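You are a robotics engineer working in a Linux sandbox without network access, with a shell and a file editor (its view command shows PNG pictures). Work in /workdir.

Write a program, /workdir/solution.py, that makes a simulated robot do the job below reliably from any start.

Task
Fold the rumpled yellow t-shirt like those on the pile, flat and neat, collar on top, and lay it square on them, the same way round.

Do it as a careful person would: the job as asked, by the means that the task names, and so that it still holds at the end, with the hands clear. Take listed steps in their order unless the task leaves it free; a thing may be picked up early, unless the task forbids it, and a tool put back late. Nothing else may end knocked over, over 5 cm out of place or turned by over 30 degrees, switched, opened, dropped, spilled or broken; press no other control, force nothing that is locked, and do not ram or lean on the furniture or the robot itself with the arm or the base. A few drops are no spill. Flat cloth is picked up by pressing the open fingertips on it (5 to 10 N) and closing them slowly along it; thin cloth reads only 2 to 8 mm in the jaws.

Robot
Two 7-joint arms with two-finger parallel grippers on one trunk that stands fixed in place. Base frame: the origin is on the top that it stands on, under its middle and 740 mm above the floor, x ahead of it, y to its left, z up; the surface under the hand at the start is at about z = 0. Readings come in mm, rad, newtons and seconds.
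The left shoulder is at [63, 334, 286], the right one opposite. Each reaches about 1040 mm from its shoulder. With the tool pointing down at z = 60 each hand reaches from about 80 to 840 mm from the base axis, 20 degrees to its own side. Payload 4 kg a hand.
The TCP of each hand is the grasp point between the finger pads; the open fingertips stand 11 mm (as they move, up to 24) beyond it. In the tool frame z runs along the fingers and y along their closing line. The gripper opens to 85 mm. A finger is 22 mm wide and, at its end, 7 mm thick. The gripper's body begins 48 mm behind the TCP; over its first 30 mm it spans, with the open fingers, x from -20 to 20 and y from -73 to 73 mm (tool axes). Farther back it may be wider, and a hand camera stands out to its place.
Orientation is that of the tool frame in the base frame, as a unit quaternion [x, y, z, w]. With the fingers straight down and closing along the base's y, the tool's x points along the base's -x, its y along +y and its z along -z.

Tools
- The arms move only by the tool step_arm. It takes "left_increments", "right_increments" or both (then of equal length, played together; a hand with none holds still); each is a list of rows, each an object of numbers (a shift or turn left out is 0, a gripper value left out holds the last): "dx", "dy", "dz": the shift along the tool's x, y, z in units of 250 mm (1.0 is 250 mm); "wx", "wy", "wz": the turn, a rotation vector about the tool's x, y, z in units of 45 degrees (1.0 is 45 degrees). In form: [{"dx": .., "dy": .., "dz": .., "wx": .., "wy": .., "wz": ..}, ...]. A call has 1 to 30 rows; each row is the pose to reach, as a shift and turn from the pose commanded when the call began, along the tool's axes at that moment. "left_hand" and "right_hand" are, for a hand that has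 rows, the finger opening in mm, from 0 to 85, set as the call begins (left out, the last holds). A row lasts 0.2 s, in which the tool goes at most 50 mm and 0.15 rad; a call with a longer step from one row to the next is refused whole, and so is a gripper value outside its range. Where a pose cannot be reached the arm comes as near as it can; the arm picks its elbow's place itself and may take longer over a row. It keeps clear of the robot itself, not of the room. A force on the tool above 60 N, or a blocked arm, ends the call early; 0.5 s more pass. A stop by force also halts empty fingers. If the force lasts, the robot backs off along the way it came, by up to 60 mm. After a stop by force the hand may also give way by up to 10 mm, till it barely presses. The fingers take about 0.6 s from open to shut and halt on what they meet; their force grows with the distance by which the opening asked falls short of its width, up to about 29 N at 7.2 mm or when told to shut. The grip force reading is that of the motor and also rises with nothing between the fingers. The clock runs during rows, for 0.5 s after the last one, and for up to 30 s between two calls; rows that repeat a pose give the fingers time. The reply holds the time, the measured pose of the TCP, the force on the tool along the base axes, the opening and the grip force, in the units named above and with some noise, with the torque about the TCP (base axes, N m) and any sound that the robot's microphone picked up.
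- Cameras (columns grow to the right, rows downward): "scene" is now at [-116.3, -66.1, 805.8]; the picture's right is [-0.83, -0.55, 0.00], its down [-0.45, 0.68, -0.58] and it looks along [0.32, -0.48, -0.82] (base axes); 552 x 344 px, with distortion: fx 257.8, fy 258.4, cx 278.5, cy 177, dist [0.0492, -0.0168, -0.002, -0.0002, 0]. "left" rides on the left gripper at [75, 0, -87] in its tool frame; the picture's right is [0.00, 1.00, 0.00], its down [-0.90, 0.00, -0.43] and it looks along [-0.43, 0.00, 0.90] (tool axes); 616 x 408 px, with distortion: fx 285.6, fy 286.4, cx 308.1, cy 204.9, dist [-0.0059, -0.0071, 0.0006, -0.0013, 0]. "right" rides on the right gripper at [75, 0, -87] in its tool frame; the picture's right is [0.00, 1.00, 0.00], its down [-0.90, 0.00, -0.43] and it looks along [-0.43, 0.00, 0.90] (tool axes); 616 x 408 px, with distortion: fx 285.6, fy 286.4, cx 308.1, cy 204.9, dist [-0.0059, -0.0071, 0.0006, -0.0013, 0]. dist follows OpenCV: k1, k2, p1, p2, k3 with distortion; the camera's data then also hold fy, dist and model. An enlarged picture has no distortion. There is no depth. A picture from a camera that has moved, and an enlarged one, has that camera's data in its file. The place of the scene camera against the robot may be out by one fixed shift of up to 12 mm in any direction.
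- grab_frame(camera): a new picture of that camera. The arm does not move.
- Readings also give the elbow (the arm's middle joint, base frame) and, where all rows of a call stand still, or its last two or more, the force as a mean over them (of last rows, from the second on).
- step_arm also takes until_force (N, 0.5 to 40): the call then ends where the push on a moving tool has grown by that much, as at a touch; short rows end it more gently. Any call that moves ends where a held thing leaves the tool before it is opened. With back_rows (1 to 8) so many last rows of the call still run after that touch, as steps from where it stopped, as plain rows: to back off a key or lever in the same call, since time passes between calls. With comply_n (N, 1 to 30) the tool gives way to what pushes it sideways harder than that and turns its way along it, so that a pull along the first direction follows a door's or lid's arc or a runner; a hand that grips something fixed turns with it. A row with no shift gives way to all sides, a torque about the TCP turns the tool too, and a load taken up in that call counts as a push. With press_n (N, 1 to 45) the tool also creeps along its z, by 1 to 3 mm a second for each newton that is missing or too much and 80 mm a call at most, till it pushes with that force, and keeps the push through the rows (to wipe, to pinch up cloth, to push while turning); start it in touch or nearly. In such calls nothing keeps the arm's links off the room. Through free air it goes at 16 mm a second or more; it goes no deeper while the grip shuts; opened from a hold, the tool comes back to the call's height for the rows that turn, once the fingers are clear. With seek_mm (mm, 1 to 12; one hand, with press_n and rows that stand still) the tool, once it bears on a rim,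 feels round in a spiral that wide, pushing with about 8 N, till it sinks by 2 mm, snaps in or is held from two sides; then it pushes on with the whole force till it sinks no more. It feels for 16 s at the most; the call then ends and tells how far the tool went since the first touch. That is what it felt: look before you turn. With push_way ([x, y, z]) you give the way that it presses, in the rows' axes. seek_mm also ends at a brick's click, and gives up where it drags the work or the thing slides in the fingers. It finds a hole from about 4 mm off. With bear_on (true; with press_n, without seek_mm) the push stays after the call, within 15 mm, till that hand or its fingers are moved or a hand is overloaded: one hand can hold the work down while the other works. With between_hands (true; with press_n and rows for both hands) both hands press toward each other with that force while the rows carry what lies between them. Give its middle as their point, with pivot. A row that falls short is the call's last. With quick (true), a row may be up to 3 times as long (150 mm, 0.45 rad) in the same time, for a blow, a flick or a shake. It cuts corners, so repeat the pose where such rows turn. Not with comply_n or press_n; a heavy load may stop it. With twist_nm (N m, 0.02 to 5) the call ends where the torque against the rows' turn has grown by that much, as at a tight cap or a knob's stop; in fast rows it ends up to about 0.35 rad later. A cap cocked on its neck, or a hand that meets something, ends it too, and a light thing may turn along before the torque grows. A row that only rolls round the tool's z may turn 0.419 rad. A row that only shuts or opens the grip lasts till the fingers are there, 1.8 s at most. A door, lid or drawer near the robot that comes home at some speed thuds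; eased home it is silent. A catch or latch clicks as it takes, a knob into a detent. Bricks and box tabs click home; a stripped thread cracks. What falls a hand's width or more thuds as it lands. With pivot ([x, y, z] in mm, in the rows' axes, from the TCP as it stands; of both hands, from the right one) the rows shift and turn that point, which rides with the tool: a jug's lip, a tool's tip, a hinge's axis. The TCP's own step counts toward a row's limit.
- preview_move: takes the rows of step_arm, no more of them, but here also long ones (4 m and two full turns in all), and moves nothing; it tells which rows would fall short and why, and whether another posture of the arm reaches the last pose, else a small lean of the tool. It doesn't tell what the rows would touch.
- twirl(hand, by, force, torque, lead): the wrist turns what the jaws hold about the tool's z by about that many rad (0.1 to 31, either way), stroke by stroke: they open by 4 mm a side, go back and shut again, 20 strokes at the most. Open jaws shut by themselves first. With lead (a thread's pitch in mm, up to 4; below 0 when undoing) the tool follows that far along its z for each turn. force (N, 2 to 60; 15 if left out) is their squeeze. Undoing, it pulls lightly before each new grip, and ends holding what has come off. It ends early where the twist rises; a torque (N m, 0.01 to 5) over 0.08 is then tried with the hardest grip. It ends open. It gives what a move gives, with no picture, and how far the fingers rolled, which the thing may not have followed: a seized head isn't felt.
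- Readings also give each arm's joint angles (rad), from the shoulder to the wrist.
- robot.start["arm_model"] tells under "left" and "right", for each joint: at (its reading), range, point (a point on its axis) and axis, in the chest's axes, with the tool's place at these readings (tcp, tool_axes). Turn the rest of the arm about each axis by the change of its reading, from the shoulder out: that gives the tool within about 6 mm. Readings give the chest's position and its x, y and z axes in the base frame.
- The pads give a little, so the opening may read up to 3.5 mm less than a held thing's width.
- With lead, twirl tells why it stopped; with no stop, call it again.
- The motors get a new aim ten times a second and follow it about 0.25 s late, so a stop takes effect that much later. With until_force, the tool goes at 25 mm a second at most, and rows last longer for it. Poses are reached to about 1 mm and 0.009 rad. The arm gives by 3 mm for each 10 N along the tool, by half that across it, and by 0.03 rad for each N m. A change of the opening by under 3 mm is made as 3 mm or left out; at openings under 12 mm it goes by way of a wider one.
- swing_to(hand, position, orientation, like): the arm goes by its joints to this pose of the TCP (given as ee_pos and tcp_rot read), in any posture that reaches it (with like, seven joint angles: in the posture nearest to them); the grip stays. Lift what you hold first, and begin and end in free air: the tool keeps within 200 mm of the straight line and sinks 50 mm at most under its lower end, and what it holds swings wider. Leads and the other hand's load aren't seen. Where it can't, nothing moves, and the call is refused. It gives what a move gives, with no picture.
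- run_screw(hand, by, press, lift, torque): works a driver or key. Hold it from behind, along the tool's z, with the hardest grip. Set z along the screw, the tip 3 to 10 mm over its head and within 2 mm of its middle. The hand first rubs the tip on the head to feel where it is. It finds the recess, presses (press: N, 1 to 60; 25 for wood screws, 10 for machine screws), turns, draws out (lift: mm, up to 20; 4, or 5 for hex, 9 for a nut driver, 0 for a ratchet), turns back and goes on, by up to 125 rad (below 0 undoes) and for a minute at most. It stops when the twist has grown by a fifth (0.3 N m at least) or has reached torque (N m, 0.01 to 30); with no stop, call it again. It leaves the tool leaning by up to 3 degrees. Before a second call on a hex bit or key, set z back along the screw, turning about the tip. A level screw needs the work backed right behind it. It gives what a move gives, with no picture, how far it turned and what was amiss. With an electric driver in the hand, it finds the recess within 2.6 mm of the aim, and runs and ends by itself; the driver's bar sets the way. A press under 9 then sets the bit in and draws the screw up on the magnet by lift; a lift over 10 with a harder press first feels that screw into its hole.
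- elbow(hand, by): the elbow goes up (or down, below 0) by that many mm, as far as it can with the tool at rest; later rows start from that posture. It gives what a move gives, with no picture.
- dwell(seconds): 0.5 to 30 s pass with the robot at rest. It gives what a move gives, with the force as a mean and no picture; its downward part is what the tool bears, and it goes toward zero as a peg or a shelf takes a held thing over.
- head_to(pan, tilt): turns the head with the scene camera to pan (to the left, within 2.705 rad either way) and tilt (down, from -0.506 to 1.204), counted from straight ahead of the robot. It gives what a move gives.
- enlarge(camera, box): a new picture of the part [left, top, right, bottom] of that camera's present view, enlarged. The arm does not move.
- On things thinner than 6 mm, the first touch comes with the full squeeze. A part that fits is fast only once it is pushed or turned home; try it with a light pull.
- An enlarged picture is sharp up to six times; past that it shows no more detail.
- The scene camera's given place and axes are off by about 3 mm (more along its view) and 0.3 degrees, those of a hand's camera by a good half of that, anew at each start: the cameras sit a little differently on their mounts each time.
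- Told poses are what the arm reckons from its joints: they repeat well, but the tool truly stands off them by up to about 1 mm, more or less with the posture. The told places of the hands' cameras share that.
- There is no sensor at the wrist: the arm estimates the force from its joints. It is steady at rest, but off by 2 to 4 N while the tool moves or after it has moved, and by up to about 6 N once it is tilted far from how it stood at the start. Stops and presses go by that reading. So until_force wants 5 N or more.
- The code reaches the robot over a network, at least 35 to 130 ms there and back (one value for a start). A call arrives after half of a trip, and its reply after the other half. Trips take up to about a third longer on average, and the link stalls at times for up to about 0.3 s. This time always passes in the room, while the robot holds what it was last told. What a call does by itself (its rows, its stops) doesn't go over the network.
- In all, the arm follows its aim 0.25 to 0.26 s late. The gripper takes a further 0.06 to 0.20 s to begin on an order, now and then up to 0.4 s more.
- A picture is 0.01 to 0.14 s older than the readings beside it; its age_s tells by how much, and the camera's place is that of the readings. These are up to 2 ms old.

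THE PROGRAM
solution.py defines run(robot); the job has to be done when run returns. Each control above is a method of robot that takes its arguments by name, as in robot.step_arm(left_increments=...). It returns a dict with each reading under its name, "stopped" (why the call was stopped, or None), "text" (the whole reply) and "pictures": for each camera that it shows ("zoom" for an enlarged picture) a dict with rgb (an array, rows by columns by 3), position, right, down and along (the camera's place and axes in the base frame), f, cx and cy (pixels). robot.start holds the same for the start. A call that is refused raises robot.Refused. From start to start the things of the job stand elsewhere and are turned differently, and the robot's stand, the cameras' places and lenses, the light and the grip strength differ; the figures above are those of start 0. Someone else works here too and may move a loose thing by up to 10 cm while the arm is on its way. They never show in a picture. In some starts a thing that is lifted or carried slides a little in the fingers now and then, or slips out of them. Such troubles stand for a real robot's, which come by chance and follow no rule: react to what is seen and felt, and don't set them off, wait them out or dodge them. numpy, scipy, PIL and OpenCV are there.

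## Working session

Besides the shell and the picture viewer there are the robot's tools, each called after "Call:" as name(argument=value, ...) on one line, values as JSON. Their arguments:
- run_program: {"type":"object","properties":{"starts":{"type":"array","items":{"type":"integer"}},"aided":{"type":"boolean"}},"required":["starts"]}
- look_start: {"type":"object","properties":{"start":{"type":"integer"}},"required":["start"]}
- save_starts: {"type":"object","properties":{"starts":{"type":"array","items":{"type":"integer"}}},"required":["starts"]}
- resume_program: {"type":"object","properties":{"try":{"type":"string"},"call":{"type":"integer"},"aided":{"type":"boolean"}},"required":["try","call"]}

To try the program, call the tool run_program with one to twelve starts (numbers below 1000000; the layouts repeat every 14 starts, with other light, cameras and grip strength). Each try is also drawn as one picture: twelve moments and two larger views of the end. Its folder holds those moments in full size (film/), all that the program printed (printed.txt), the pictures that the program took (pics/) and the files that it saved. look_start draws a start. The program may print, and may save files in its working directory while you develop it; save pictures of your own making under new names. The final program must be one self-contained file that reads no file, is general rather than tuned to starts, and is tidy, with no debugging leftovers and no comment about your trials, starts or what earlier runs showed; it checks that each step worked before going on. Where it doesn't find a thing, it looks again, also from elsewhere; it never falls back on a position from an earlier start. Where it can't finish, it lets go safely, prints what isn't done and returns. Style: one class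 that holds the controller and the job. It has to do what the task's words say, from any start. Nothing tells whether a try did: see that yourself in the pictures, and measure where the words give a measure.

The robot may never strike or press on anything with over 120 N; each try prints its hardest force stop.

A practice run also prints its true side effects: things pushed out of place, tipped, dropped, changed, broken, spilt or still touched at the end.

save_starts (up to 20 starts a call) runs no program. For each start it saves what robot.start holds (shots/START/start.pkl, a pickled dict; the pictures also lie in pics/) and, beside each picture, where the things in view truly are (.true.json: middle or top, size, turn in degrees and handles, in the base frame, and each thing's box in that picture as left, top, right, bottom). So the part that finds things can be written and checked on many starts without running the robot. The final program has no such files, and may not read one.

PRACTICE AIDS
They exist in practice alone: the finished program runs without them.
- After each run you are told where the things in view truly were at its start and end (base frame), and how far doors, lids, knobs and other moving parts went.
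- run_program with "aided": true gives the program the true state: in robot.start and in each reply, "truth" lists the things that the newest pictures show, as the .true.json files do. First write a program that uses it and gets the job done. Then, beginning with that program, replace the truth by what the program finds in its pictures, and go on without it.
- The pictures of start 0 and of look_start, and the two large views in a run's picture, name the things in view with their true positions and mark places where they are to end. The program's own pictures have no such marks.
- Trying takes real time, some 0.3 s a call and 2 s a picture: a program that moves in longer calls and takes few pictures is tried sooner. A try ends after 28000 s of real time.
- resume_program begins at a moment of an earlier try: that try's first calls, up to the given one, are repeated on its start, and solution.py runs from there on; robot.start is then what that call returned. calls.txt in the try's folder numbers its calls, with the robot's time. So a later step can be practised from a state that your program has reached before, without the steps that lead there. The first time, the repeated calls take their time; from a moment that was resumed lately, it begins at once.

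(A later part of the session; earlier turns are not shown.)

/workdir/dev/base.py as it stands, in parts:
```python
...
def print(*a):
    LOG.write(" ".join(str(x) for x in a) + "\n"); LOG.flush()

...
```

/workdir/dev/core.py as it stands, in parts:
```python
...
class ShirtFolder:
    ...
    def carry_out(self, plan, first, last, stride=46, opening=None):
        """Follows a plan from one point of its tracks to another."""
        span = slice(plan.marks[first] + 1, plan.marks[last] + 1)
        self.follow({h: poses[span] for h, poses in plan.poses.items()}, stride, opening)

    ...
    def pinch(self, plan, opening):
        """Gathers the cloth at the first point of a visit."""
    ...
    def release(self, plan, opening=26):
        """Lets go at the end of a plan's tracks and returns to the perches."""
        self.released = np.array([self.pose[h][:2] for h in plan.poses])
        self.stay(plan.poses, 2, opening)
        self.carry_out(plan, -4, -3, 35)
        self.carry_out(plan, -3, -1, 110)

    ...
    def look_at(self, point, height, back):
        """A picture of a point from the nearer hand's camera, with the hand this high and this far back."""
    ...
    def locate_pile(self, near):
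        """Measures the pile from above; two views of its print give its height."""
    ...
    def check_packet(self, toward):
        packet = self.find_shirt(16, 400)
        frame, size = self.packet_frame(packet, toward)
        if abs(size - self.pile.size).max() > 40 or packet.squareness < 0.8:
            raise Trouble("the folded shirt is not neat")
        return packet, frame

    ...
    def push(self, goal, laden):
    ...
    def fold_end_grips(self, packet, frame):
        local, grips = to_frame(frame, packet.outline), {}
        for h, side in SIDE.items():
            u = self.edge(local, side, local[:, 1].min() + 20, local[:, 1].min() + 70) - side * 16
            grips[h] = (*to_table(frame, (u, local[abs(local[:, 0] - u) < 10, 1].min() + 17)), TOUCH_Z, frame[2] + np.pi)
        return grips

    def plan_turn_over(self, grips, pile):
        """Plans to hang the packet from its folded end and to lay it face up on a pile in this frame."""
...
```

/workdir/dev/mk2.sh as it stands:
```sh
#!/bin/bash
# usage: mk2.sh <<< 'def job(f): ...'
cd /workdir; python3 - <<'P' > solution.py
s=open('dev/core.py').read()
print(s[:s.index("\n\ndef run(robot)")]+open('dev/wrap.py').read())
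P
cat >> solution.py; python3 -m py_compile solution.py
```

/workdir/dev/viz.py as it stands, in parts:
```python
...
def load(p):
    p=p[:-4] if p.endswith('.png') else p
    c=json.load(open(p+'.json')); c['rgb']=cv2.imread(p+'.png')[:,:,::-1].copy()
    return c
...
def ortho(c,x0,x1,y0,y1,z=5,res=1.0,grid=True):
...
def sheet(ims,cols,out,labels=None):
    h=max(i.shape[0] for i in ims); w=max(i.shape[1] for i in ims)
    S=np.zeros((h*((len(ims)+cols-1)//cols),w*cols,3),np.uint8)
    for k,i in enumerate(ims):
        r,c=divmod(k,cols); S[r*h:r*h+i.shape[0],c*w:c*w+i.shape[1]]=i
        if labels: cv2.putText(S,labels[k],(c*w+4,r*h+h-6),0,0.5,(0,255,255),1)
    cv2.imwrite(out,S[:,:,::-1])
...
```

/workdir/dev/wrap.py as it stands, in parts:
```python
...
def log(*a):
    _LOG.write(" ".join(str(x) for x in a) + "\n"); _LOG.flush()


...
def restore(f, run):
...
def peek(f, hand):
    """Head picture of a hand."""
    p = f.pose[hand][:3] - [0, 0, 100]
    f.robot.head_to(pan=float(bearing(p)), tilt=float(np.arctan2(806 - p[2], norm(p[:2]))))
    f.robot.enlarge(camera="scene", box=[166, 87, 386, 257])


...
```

```bash
cd /workdir; rm -f v/s.png; grep -vE "NOTE|swin" runs/031_start7/log.txt | cut -c1-210; python3 - <<'P'
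import sys; sys.path.insert(0,'dev')
from viz import *
fs=[x for x in sorted(glob.glob('runs/031_start7/pics/*.png')) if '/00' not in x]
print(fs)
ims=[];nm=[]
for x in fs[1:]:
    c=load(x)
    if 'zoom' in x: ims.append(cv2.resize(c['rgb'],(560,432)))
    else:
        m=(645,410) if x in fs[:6] else (635,681)
        ims.append(ortho(c,m[0]-160,m[0]+160,m[1]-200,m[1]+200,z=42 if x==fs[1] else 58,res=0.75,grid=False))
    nm.append(x[-12:])
sheet(ims,3,'v/s.png',nm)
P
```

```text
  #1 [577.3] dwel  {'seconds': 0.5} 
[577s 2r] > check_packet (0.49)
[577s 2r] > find_shirt (16, 400)
  #4 [586.1] step 2 {'quick': True, 'left_hand': 85.0} |l [368, 198, 400] F=[-0.4, -0.9, 0.4] w=84.7 g=0.0 j=[0.4, -0.3, -0.0, 1.9, -0.0, 1.1, 0.0] 
  #5 [586.9] step 1 {} |l [368, 198, 400] F=[-0.6, -1.1, 0.0] w=84.7 g=0.1 j=[0.4, -0.3, -0.0, 1.9, -0.0, 1.1, 0.0] 
  #6 picture {'camera': 'left'}
    TRUTH [[608, 152, 7], [560, 217, 7], [475, 214, 13], [549, 65, 11]] [578, 195, 2] 0.26 45.0
  #7 [588.3] step 2 {'quick': True} |l [234, 255, 540] F=[1.3, -1.0, 0.5] w=84.7 g=0.1 j=[0.4, -0.5, -0.0, 1.5, -0.0, 1.8, 0.0] 
   < find_shirt {area=35124.00 box=((498.91, 143.77), (212.32, 192.50), 28.52) middle=[487.37 146.05] squareness=0.86 ink=0.00}
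   < check_packet ({area=35124.00 box=((498.91, 143.77), (212.32, 192.50), 28.52) middle=[487.37 146.05] squareness=0.86 ink=0.00}, [498.91 143.77   0.5 ])
[588s 14r] > choose_route ({area=35124.00 box=((498.91, 143.77), (212.32, 192.50), 28.52) middle=[487.37 146.05] squareness=0.86 ink=0.00}, dict)
   < choose_route ([635.21 685.34  -3.1 ], [647.45 385.58  -3.1 ])
[588s 28r] > push ([647.45 385.58  -3.1 ], False)
  #9 [609.8] step 8 {'quick': True, 'left_hand': 85.0} |l [634, 814, 112] F=[0.4, 0.9, 5.5] w=85.3 g=0.3 j=[-0.5, 1.2, 0.5, 0.6, -0.2, 1.3, -0.9] 
  #10 [610.7] step 1 {'quick': True, 'left_hand': 85.0} |l [626, 809, 84] F=[-1.8, -0.8, -1.6] w=84.7 g=0.0 j=[-0.5, 1.2, 0.5, 0.6, -0.2, 1.2, -0.9] 
  #11 [611.7] step 1 {'quick': True, 'left_hand': 85.0} |l [630, 813, 98] F=[-0.6, 1.0, -0.8] w=84.7 g=0.1 j=[-0.5, 1.2, 0.5, 0.6, -0.2, 1.3, -0.9] 
  #12 [612.7] step 2 {} |l [630, 813, 74] F=[-0.7, 0.1, -0.6] w=84.7 g=0.1 j=[-0.5, 1.2, 0.5, 0.6, -0.2, 1.2, -0.9] 
  #13 [615.5] step 8 {'until_force': 9} |l [630, 814, 18] F=[-0.5, 0.1, -0.8] w=84.7 g=0.1 j=[-0.5, 1.3, 0.4, 0.5, -0.3, 1.2, -0.9] 
  #14 [619.1] step 15 {} |l [642, 488, 20] F=[1.5, 0.3, 0.2] w=84.7 g=0.0 j=[-0.1, 1.0, 0.3, 1.2, -0.3, 1.0, -1.1] 
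  #15 [620.4] step 4 {} |l [641, 514, 100] F=[-0.9, 0.1, -1.2] w=84.7 g=0.0 j=[-0.1, 0.9, 0.4, 1.1, -0.3, 1.1, -1.1] 
  #16 [623.7] step 8 {'quick': True} |l [236, 390, 542] F=[1.6, -0.8, 0.1] w=84.7 g=0.1 j=[-0.0, -0.4, 0.2, 1.4, 0.0, 1.8, -1.4] 
[624s 57r] > locate_pile ([647.45 385.58])
  #18 [630.6] step 3 {'quick': True, 'left_hand': 85.0} |l [518, 374, 399] F=[1.4, -2.1, -0.5] w=84.7 g=0.1 j=[-0.1, 0.0, 0.0, 1.6, -0.0, 1.1, 0.0] 
  #19 [631.3] step 1 {} |l [518, 374, 399] F=[1.0, -1.8, 0.1] w=84.7 g=0.1 j=[-0.1, 0.0, 0.0, 1.6, -0.0, 1.0, 0.0] 
  #20 picture {'camera': 'left'}
    TRUTH [[608, 152, 7], [560, 217, 7], [475, 214, 13], [549, 65, 11]] [578, 195, 2] 0.26 45.0
    TRUTH pile [653.0, 381.0, 31.0] 96.0
    TRUTH pile [640.0, 382.0, 10.0] 94.0
  #21 [632.9] step 3 {'quick': True} |l [249, 348, 540] F=[0.8, -1.2, 0.6] w=84.7 g=0.0 j=[-0.1, -0.5, 0.0, 1.5, 0.0, 1.8, -0.0] 
   state namespace(frame=array([655.16, 386.2 ,  -3.02]), size=array([186.54, 225.39]), top=36.71694803368852) [184.   24.    0.5] [394. 136.]
[633s 65r] > pinch ({cost=42.31}, 44)
  #24 [644.6] step 7 {'quick': True, 'left_hand': 44.0, 'right_hand': 44.0} |l [380, 172, 108] F=[0.2, -1.4, 0.2] w=44.1 g=0.1 j=[0.6, 0.3, 0.2, 2.3, -0.4, 0.3, 1.1] |r [461, 35, 108] F=[0.3, -2.2, -1.2] w=44.1
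  #25 [645.8] step 3 {} |l [382, 169, 29] F=[0.4, -0.3, 2.7] w=44.4 g=0.3 j=[0.8, 0.6, 0.4, 2.2, -0.4, 0.3, 0.9] |r [462, 35, 29] F=[0.4, -1.2, 1.1] w=44.1 g=0.3 j=[0.7, 0.8, 0.1, 1.7, -0.7, 0.6, -1.1] 
  #26 [647.0] step 3 {'press_n': 7} |l [382, 169, 27] F=[0.3, 0.2, 4.7] w=44.4 g=1.2 j=[0.8, 0.6, 0.4, 2.2, -0.4, 0.3, 0.9] |r [461, 35, 27] F=[-0.2, -2.8, 6.3] w=44.4 g=0.6 j=[0.7, 0.8, 0.1, 1.7, -0.7, 0.6, -1
  #27 [649.2] step 2 {'press_n': 7, 'left_hand': 0.0, 'right_hand': 0.0} |l [384, 168, 31] F=[0.5, -1.4, 7.6] w=8.4 g=21.3 j=[0.8, 0.6, 0.4, 2.2, -0.4, 0.3, 0.9] |r [462, 37, 30] F=[2.4, -1.9, 6.9] w=8.7 g=16.8
   poses {'left': array([381.32, 168.38,  28.  ,   2.07,   0.11,   0.06]), 'right': array([460.97,  35.04,  28.  ,   2.07,  -0.03,   0.3 ])}
  #28 [653.6] step 18 {} |l [480, 443, 283] F=[1.7, -1.1, 1.3] w=7.2 g=19.2 j=[-0.1, 0.3, 0.4, 1.7, -0.3, 1.2, 2.1] |r [502, 283, 281] F=[1.3, -2.1, -0.4] w=8.4 g=17.1 j=[0.9, 0.9, 0.3, 0.5, -0.6, 1.4, -2.2] 
  #29 [655.2] head  {'pan': 0.7459647786619761, 'tilt': 0.7584968141541769} 
  #30 picture {'camera': 'scene', 'box': [166, 87, 386, 257]}
    TRUTH [[525, 329, 93], [508, 423, 89], [491, 433, 141], [517, 277, 169]] [477, 368, 68] 0.09 291.0
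    TRUTH pile [653.0, 381.0, 31.0] 96.0
    TRUTH pile [640.0, 382.0, 10.0] 94.0
  #31 [656.4] step 3 {} |l [520, 448, 252] F=[0.8, -1.6, -0.4] w=7.2 g=19.0 j=[-0.1, 0.4, 0.4, 1.6, -0.4, 1.1, 2.1] |r [538, 288, 251] F=[1.1, -1.1, 1.5] w=8.4 g=16.6 j=[0.9, 0.9, 0.4, 0.7, -0.5, 1.2, -2.2] 
  #32 [657.5] head  {'pan': 0.711902556953125, 'tilt': 0.7576246104560926} 
  #33 picture {'camera': 'scene', 'box': [166, 87, 386, 257]}
    TRUTH [[567, 331, 63], [547, 427, 58], [531, 437, 110], [558, 280, 140]] [516, 372, 38] 0.09 260.0
    TRUTH pile [653.0, 381.0, 31.0] 96.0
    TRUTH pile [640.0, 382.0, 10.0] 94.0
  #34 [660.9] step 12 {} |l [712, 472, 78] F=[-0.2, -2.9, 1.8] w=7.5 g=18.9 j=[-0.2, 1.0, 0.3, 1.0, -0.5, 1.1, 2.1] |r [721, 312, 77] F=[0.3, 0.5, 2.6] w=8.4 g=16.1 j=[0.9, 1.4, 0.5, 0.5, -0.5, 0.6, -2.2] 
  #35 [662.0] head  {'pan': 0.5847074089147728, 'tilt': 0.7663117713333424} 
  #36 picture {'camera': 'scene', 'box': [166, 87, 386, 257]}
    TRUTH [[605, 325, 62], [578, 432, 57], [608, 448, 60], [674, 293, 54]] [565, 372, 43] 0.23 86.0
    TRUTH pile [653.0, 381.0, 31.0] 96.0
    TRUTH pile [640.0, 382.0, 10.0] 94.0
  #37 [663.5] step 2 {'left_hand': 26.0, 'right_hand': 26.0} |l [712, 472, 78] F=[1.3, -2.2, 0.1] w=26.4 g=0.0 j=[-0.2, 1.0, 0.3, 1.0, -0.5, 1.1, 2.1] |r [723, 311, 77] F=[2.0, -1.3, 2.3] w=26.7 g=0.0 j=[0.9, 1
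  #38 [664.8] step 3 {} |l [713, 472, 158] F=[0.4, -2.4, 1.2] w=26.4 g=0.0 j=[-0.2, 0.9, 0.3, 0.9, -0.5, 1.3, 2.0] |r [721, 309, 154] F=[1.9, -0.1, 0.1] w=26.4 g=0.1 j=[0.9, 1.2, 0.3, 0.7, -0.6, 0.5, -2.0] 
  #39 [665.6] step 1 {} |l [713, 472, 162] F=[0.1, -1.3, 0.0] w=26.4 g=0.1 j=[-0.2, 0.9, 0.3, 0.9, -0.5, 1.3, 2.0] |r [723, 308, 163] F=[3.6, 2.0, 0.6] w=26.4 g=0.1 j=[0.9, 1.2, 0.3, 0.7, -0.6, 0.5, -2.0] 
  #40 [669.6] step 10 {'quick': True} |l [240, 368, 539] F=[0.9, -0.9, 0.2] w=26.4 g=0.0 j=[-0.0, -0.4, 0.1, 1.4, 0.0, 1.8, 1.6] |r [190, -202, 537] F=[1.3, -1.5, 0.4] w=26.4 g=0.1 j=[1.3, -0.4, 0.0, 1.5, 0.3, 
  #43 [685.5] step 3 {'quick': True, 'left_hand': 85.0} |l [526, 374, 400] F=[0.5, -1.5, -0.1] w=85.3 g=0.1 j=[-0.1, 0.1, 0.0, 1.6, -0.0, 1.1, 0.0] 
  #44 [686.2] step 1 {} |l [526, 374, 400] F=[0.0, -1.6, -0.7] w=85.3 g=0.0 j=[-0.1, 0.1, 0.0, 1.6, -0.0, 1.0, 0.0] 
  #45 picture {'camera': 'left'}
    TRUTH [[602, 326, 58], [576, 431, 54], [605, 446, 61], [672, 293, 56]] [561, 371, 43] 0.26 82.0
    TRUTH pile [653.0, 381.0, 31.0] 96.0
    TRUTH pile [640.0, 382.0, 10.0] 94.0
  #46 [687.7] step 3 {'quick': True} |l [248, 348, 540] F=[0.1, -0.2, 0.1] w=85.3 g=0.1 j=[-0.1, -0.5, 0.0, 1.5, 0.0, 1.8, 0.0] 
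[688s 261r] > push ([635.21 685.34  -3.1 ], True)
  #48 [696.2] step 8 {'quick': True, 'left_hand': 85.0} |l [673, 254, 100] F=[-0.4, 0.0, 1.4] w=85.3 g=0.0 j=[0.2, 0.9, 0.1, 1.1, -0.1, 1.1, -1.7] 
  #49 [697.1] step 2 {} |l [671, 254, 74] F=[0.1, -0.6, -0.5] w=85.3 g=0.0 j=[0.2, 0.9, 0.1, 1.1, -0.1, 1.1, -1.7] 
  #50 [700.0] step 8 {'until_force': 9} |l [671, 254, 18] F=[-0.8, -0.1, -0.6] w=85.3 g=0.0 j=[0.2, 1.0, 0.1, 1.2, -0.1, 1.0, -1.7] 
  #51 [703.5] step 15 {} |l [639, 582, 18] F=[0.6, -1.0, -0.4] w=85.3 g=0.0 j=[-0.4, 1.1, 0.1, 1.1, -0.1, 1.0, -1.2] 
  #52 [704.9] step 4 {} |l [640, 556, 98] F=[0.0, 0.3, -1.2] w=85.3 g=0.1 j=[-0.3, 0.9, 0.1, 1.1, -0.1, 1.1, -1.2] 
  #53 [708.1] step 8 {'quick': True} |l [232, 400, 540] F=[0.6, -1.2, 1.3] w=85.3 g=0.0 j=[-0.4, -0.4, 0.1, 1.4, -0.1, 1.9, -1.2] 
  #55 [714.5] step 4 {'quick': True, 'left_hand': 85.0} |l [524, 617, 399] F=[0.0, -1.0, -0.3] w=85.3 g=0.0 j=[-0.5, 0.2, 0.1, 1.4, -0.0, 1.1, 0.0] 
  #56 [715.3] step 1 {} |l [524, 617, 400] F=[-0.1, -1.4, -0.5] w=85.3 g=0.0 j=[-0.5, 0.2, 0.1, 1.4, -0.0, 1.1, 0.0] 
  #57 picture {'camera': 'left'}
    TRUTH [[576, 636, 58], [560, 742, 54], [591, 755, 61], [642, 596, 57]] [536, 684, 43] 0.26 81.0
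    TRUTH pile [633.0, 684.0, 31.0] 90.0
    TRUTH pile [621.0, 685.0, 10.0] 89.0
  #58 [717.5] step 4 {'quick': True} |l [222, 430, 540] F=[0.7, -1.3, 0.3] w=85.3 g=0.1 j=[-0.5, -0.4, 0.0, 1.5, 0.0, 1.8, -0.0] 
  #60 [720.8] step 2 {'quick': True, 'left_hand': 85.0} |l [295, 475, 400] F=[-1.1, -2.5, -0.1] w=85.3 g=0.1 j=[-0.5, -0.7, 0.0, 2.3, 0.0, 0.7, -0.0] 
  #61 [721.6] step 1 {} |l [295, 475, 400] F=[-0.7, -2.2, 0.2] w=85.3 g=0.0 j=[-0.5, -0.7, 0.0, 2.3, 0.0, 0.7, -0.0] 
  #62 picture {'camera': 'left'}
    TRUTH [[576, 636, 58], [560, 742, 54], [591, 755, 61], [642, 596, 57]] [536, 684, 43] 0.26 81.0
  #63 [723.5] step 2 {'quick': True} |l [221, 430, 540] F=[0.1, -0.2, -0.7] w=85.3 g=0.1 j=[-0.5, -0.5, 0.0, 1.5, 0.0, 1.8, -0.0] 
END 326.057914018631
['runs/031_start7/pics/276_left.png', 'runs/031_start7/pics/291_left.png', 'runs/031_start7/pics/302_zoom.png', 'runs/031_start7/pics/305_zoom.png', 'runs/031_start7/pics/308_zoom.png', 'runs/031_start7/pics/318_left.png', 'runs/031_start7/pics/331_left.png', 'runs/031_start7/pics/336_left.png']
```

View /workdir/v/s.png

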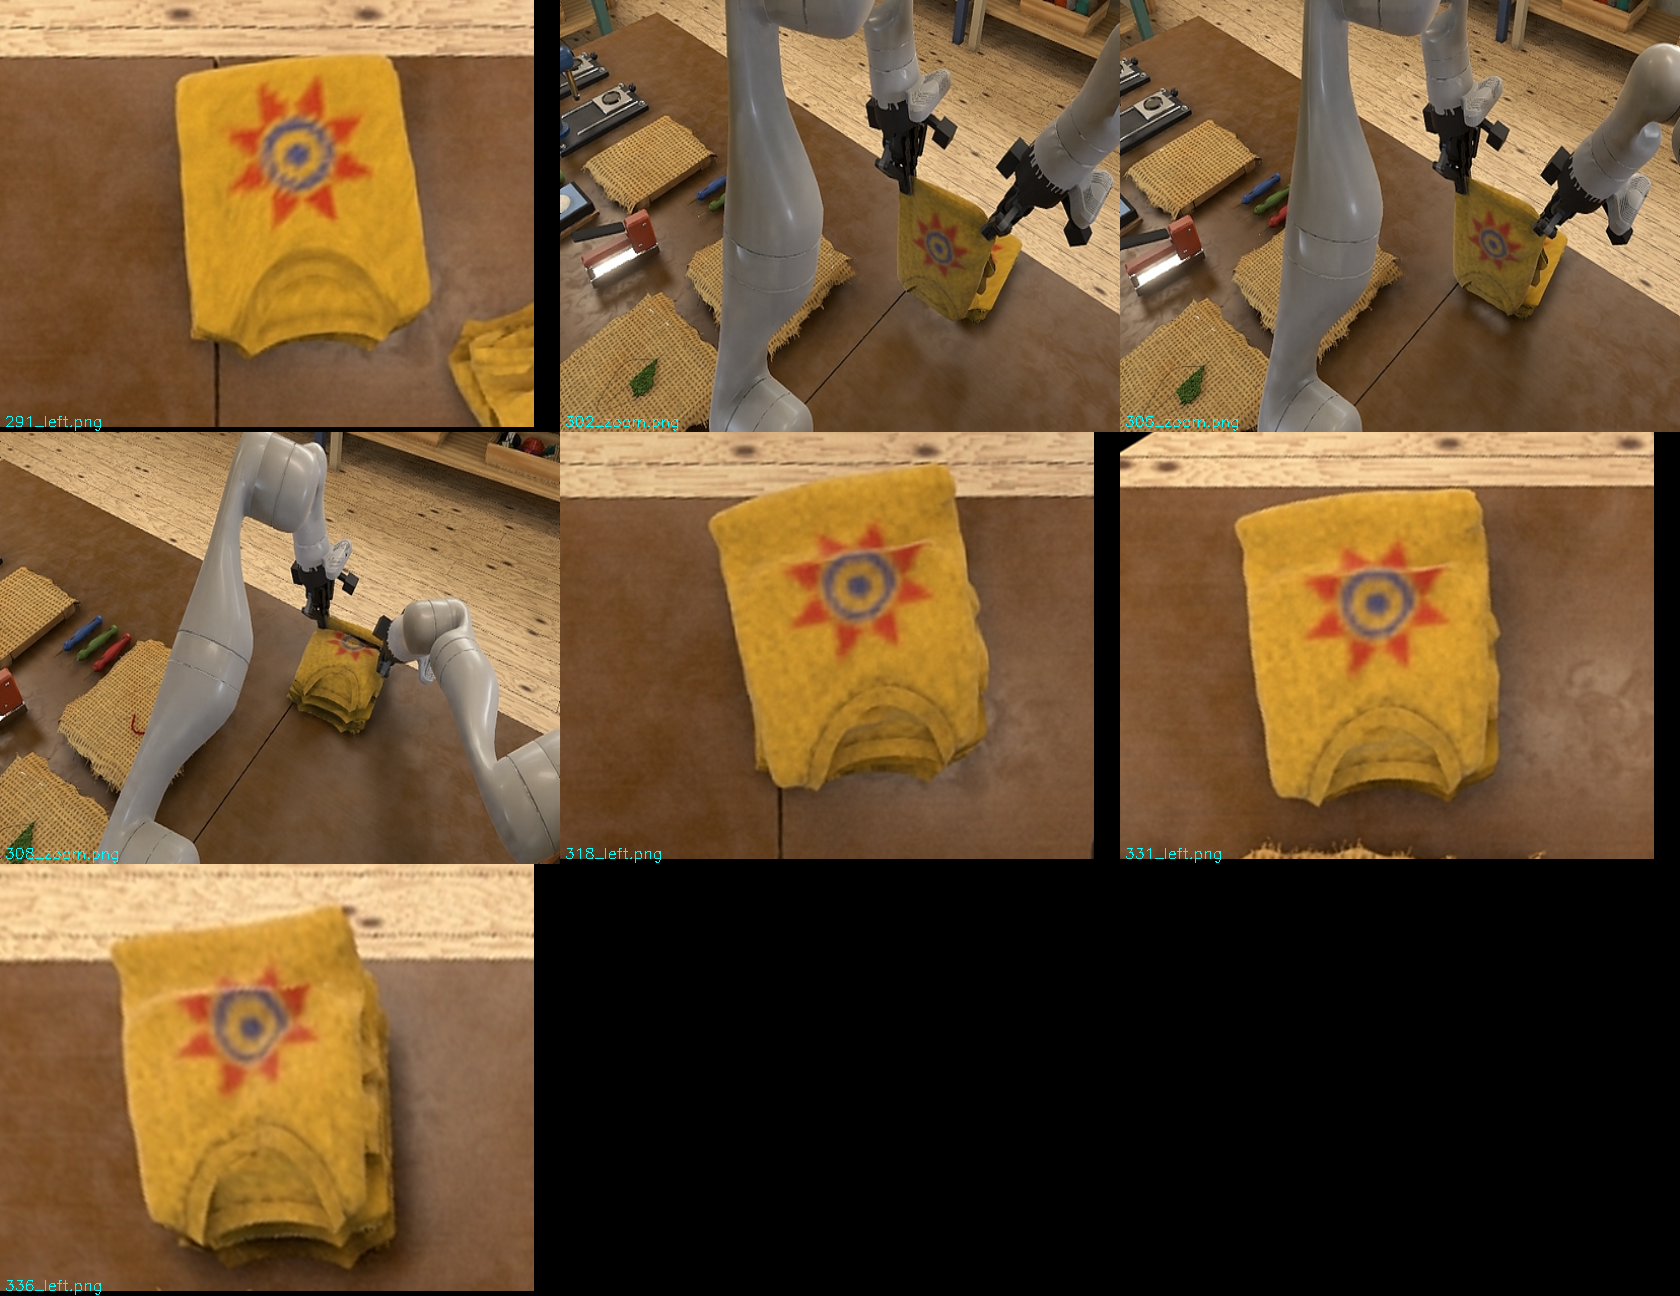

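```bash
cd /workdir; cat > dev/job32.py <<'E'
def job(f):
    restore(f, "025_start7")
    f.shirt_at = np.array([490., 145])
    f.pile.size = np.array([185., 223])
    packet, frame = f.check_packet(0.49)
    grips = f.fold_end_grips(packet, frame)
    f.push(np.array([647.45, 385.58, -3.1]), False)
    f.locate_pile(f.pile.frame[:2])
    f.descent = DESCENT
    plan = f.plan_turn_over(grips, f.pile.frame)
    f.pinch(plan, 44)
    last = 3
    for k in (-5, -4):
        f.carry_out(plan, last, k, 32 if last == 3 else 22); peek(f, "left"); last = k
    f.release(plan)
    f.look_at(f.pile.frame[:2], 400, 130)
    f.look_at(f.pile.frame[:2], 400, 400)
DESCENT = ((265, 300), (235, 250), (195, 222), (60, 115), (5, 72))
E
dev/mk2.sh < dev/job32.py; cat > dev/layv.py <<'E'
import sys,re; sys.path.insert(0,'/workdir/dev')
from viz import *
ims=[];nm=[]
for run in sys.argv[1:]:
    fs=[x for x in sorted(glob.glob(f'/workdir/runs/{run}/pics/*.png')) if '/00' not in x]
    t=re.findall(r'TRUTH pile \[([-\d.]+), ([-\d.]+), 31.0\] ([-\d.]+)',open(f'/workdir/runs/{run}/log.txt').read())[-1]
    x,y,a=map(float,t); a=np.radians(a)
    for n in fs[-4:]:
        c=load(n)
        if 'zoom' in n: ims.append(cv2.resize(c['rgb'][40:-40,80:-80],(427,400)))
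        else:
            im=ortho(c,x-150,x+150,y-160,y+160,z=62,res=0.75,grid=False)
            R=np.array([[np.cos(a),-np.sin(a)],[np.sin(a),np.cos(a)]])
            q=np.array([(-1,-1),(1,-1),(1,1),(-1,1)])*[94.5,114.5]@R.T
            cv2.polylines(im,[np.int32(np.c_[160-q[:,1],150-q[:,0]]/0.75)],True,(0,255,255),1); ims.append(im)
        nm.append(run)
sheet(ims,4,'/workdir/v/s.png',nm)
E
```

```text
(no output)
```

Call:
resume_program(try="025_start7", call=229, aided=true)

```text
start 7: the program ran to its end; ended at 676 s after 47 calls; force stops 0; side effects: print pile was pushed out of place; picture: runs/032_start7/film.png
truly, at the start (base frame, mm): yellow t-shirt middle [597.0, 374.0, 26.0], its own corners (two of the hem, then the upper outer ends) [[593.0, 355.0, 1.0], [646.0, 396.0, 1.0], [679.0, 422.0, 5.0], [532.0, 299.0, 1.0]], the middle of its top edge [711.0, 388.0, 1.0], 24% lying open; heart practice frame middle [337.0, 681.0, 25.0], turned 180.0 degrees; maple punch needle middle [531.0, -86.0, 11.0], turned 155.0 degrees; yarn ball middle [455.0, -252.0, 34.0], turned -150.0 degrees; folded yellow t-shirt middle [635.0, 681.0, 31.0], turned 91.0 degrees; folded yellow t-shirt middle [624.0, 689.0, 10.0], turned 89.0 degrees
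truly, at the end (base frame, mm): yellow t-shirt middle [679.0, 387.0, 57.0], its own corners (two of the hem, then the upper outer ends) [[615.0, 340.0, 50.0], [600.0, 440.0, 58.0], [613.0, 448.0, 62.0], [676.0, 292.0, 59.0]], the middle of its top edge [555.0, 371.0, 43.0], 27% lying open
```

```bash
cd /workdir; rm -f v/s.png; python3 dev/layv.py 032_start7; grep -E "TRUTH \[|press_n.*hand" runs/032_start7/log.txt | cut -c1-250
```

```text
    TRUTH [[608, 152, 7], [560, 217, 7], [475, 214, 13], [549, 65, 11]] [578, 195, 2] 0.26 45.0
    TRUTH [[608, 152, 7], [560, 217, 7], [475, 214, 13], [549, 65, 11]] [578, 195, 2] 0.26 45.0
  #27 [634.8] step 2 {'press_n': 7, 'left_hand': 0.0, 'right_hand': 0.0} |l [384, 168, 30] F=[2.3, -1.7, 8.4] w=8.7 g=21.3 j=[0.8, 0.6, 0.4, 2.2, -0.4, 0.3, 0.9] |r [462, 36, 30] F=[-0.2, -1.6, 6.5] w=8.7 g=16.7 j=[0.7, 0.8, 0.1, 1.7, -0.7, 0.6, -1.1
    TRUTH [[590, 332, 44], [576, 439, 52], [595, 448, 60], [639, 290, 69]] [526, 372, 22] 0.2 154.0
    TRUTH [[616, 340, 51], [601, 440, 58], [614, 449, 62], [678, 292, 59]] [555, 370, 43] 0.23 111.0
    TRUTH [[615, 340, 50], [600, 440, 58], [613, 448, 62], [676, 292, 59]] [555, 371, 43] 0.27 87.0
    TRUTH [[615, 340, 50], [600, 440, 58], [613, 448, 62], [676, 292, 59]] [555, 371, 43] 0.27 87.0
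```

View /workdir/v/s.png

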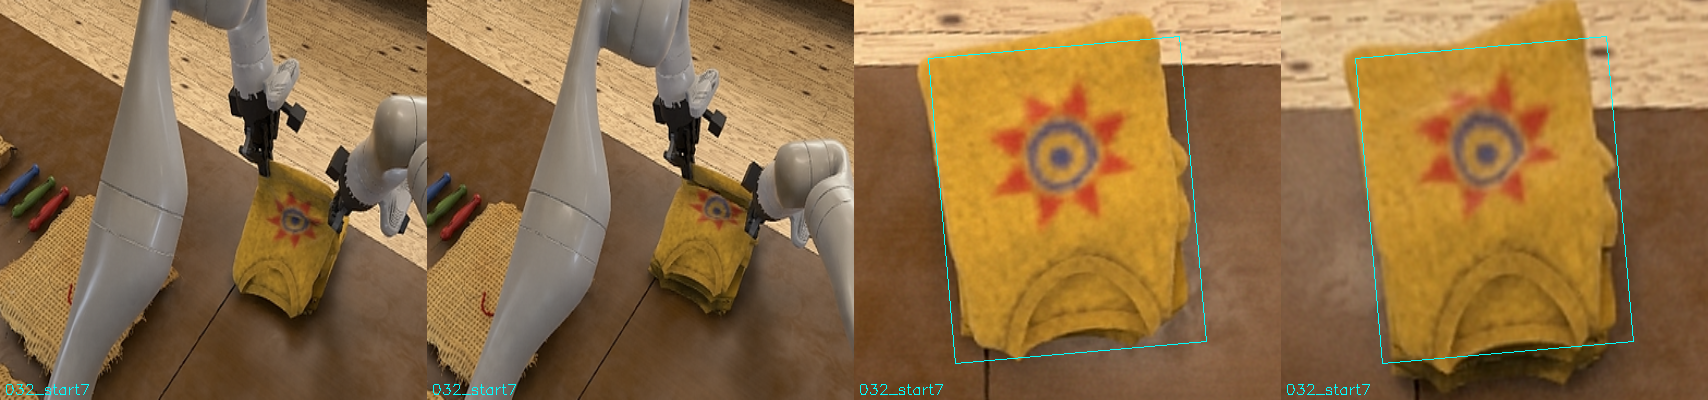

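```bash
cd /workdir; cat dev/shots.py; rm -f v/s.png; python3 dev/shots.py 0.5 10 025_start0 025_start1 025_start3 025_start4 025_start5 025_start6 025_start9 025_start13 025_start2 025_start7 025_start8 025_start11; for s in 0 1 3 4 5 6 9 13 2 7 8 11; do echo "== $s: $(grep -E "> (draw_out|lay_face_down|choose_pair)|TROUBLE in (pinch|finish_lay|lift|let_go|draw_out|spread)|find_hem|VARIANT|Error" runs/025_start$s/log.txt | sed -E 's/.*> draw_out.*/TIP/; s/.*> choose_pair.*/pair?/; s/.*> lay_face_down.*(True|False), (True|False), (True|False)\)/LFD(\1,\2,\3)/; s/.*find_hem \(([0-9.]+).*/|\1/; s/.*TROUBLE in (\w+) (.{12}).*/!\1:\2/; s/.*VARIANT (.).*/\1/; s/True/T/g; s/False/F/g' | tr '\n' ' ')"; done
```

```text
import sys,glob,cv2,numpy as np
rows=[]
sc=float(sys.argv[1]); cols=int(sys.argv[2])
for d in sys.argv[3:]:
    fs=sorted(glob.glob(f'/workdir/runs/{d}/shot*.png'))
    ims=[cv2.resize(cv2.imread(f),None,fx=sc,fy=sc,interpolation=cv2.INTER_AREA) for f in fs]
    if not ims: continue
    cv2.putText(ims[0],d,(3,ims[0].shape[0]-6),0,0.5,(0,255,255),1)
    while len(ims)%cols: ims.append(np.zeros_like(ims[0]))
    rows+=[np.hstack(ims[i:i+cols]) for i in range(0,len(ims),cols)]
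cv2.imwrite('/workdir/v/s.png',np.vstack(rows))
== 0: |0 pair? TIP !draw_out:an arm was h |0.22 pair? IndexError: index 1 is out of bounds for axis 0 with size 1 
== 1: |0 pair? TIP |0.17 pair? TIP |0.36 pair? |0.64 pair? !pinch:something is !lift:something is |0.63 pair? !pinch:something is !lift:something is |0.68 pair? !pinch:something is !lift:something is |0.63 pair? !pinch:something is !lift:something is |0.61 pair? !pinch:something is !lift:something is |0.61 pair? !pinch:something is !lift:something is !spread_out:the shirt wo 
== 3: |0 pair? TIP |0.40 pair? |0.73 pair? |0.60 pair? |0.80 LFD(F,T,T) |0.75 B LFD(T,F,F) pair? |0.75 A LFD(T,T,T) !finish_lay:there is no  |0.35 pair? |0.70 pair? !spread_out:the shirt wo 
== 4: |0 pair? TIP |0.30 pair? !finish_lay:there is no  |0.24 pair? !finish_lay:there is no  |0.28 pair? !finish_lay:there is no  |0.30 pair? !finish_lay:there is no  |0.37 pair? !finish_lay:there is no  |0.30 pair? !finish_lay:there is no  |0.29 pair? !finish_lay:there is no  |0.35 pair? !finish_lay:there is no  !spread_out:the shirt wo 
== 5: |0 pair? TIP |0.70 pair? |0.57 pair? |0.66 pair? |0.51 pair? |0.43 pair? |0.49 pair? |0.10 pair? !finish_lay:an arm was h !let_go:an arm was h !spread_out:an arm was h 
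== 6: |0.01 pair? TIP |0 pair? TIP !draw_out:an arm was h !let_go:an arm was h !spread_out:an arm was h 
== 9: |0 pair? TIP |0.22 pair? TIP !draw_out:an arm was h |0.59 pair? IndexError: index 1 is out of bounds for axis 0 with size 1 
== 13: |0 pair? TIP |0.43 pair? |0.75 pair? |0.86 C LFD(T,F,F) |0.86 LFD(F,F,T) |0.73 pair? |0.55 pair? |0.57 pair? |0.90 LFD(F,T,F) !spread_out:the shirt wo 
== 2: |0 pair? TIP |0.27 pair? |0.63 pair? |0.69 pair? |0.78 D LFD(T,F,T) pair? |0.87 LFD(F,T,F) |0.93 B LFD(T,F,T) |0.94 
== 7: |0 pair? TIP |0.07 pair? |0.77 A LFD(T,F,T) pair? |0.92 A LFD(T,F,T) |0.94 LFD(F,F,T) |0.99 D LFD(T,F,F) |0.99 LFD(F,F,F) |0.99 C LFD(T,F,F) |0.96 
== 8: |0 pair? TIP |0.49 pair? TIP |0.45 pair? !finish_lay:there is no  |0.33 pair? !finish_lay:there is no  |0.25 pair? |0.98 A LFD(T,F,F) |0.92 
== 11: |0.07 pair? TIP |0.31 pair? |1.00 C LFD(T,T,F) |0.93 LFD(F,F,F) |0.99 D LFD(T,F,F) |0.99 
```

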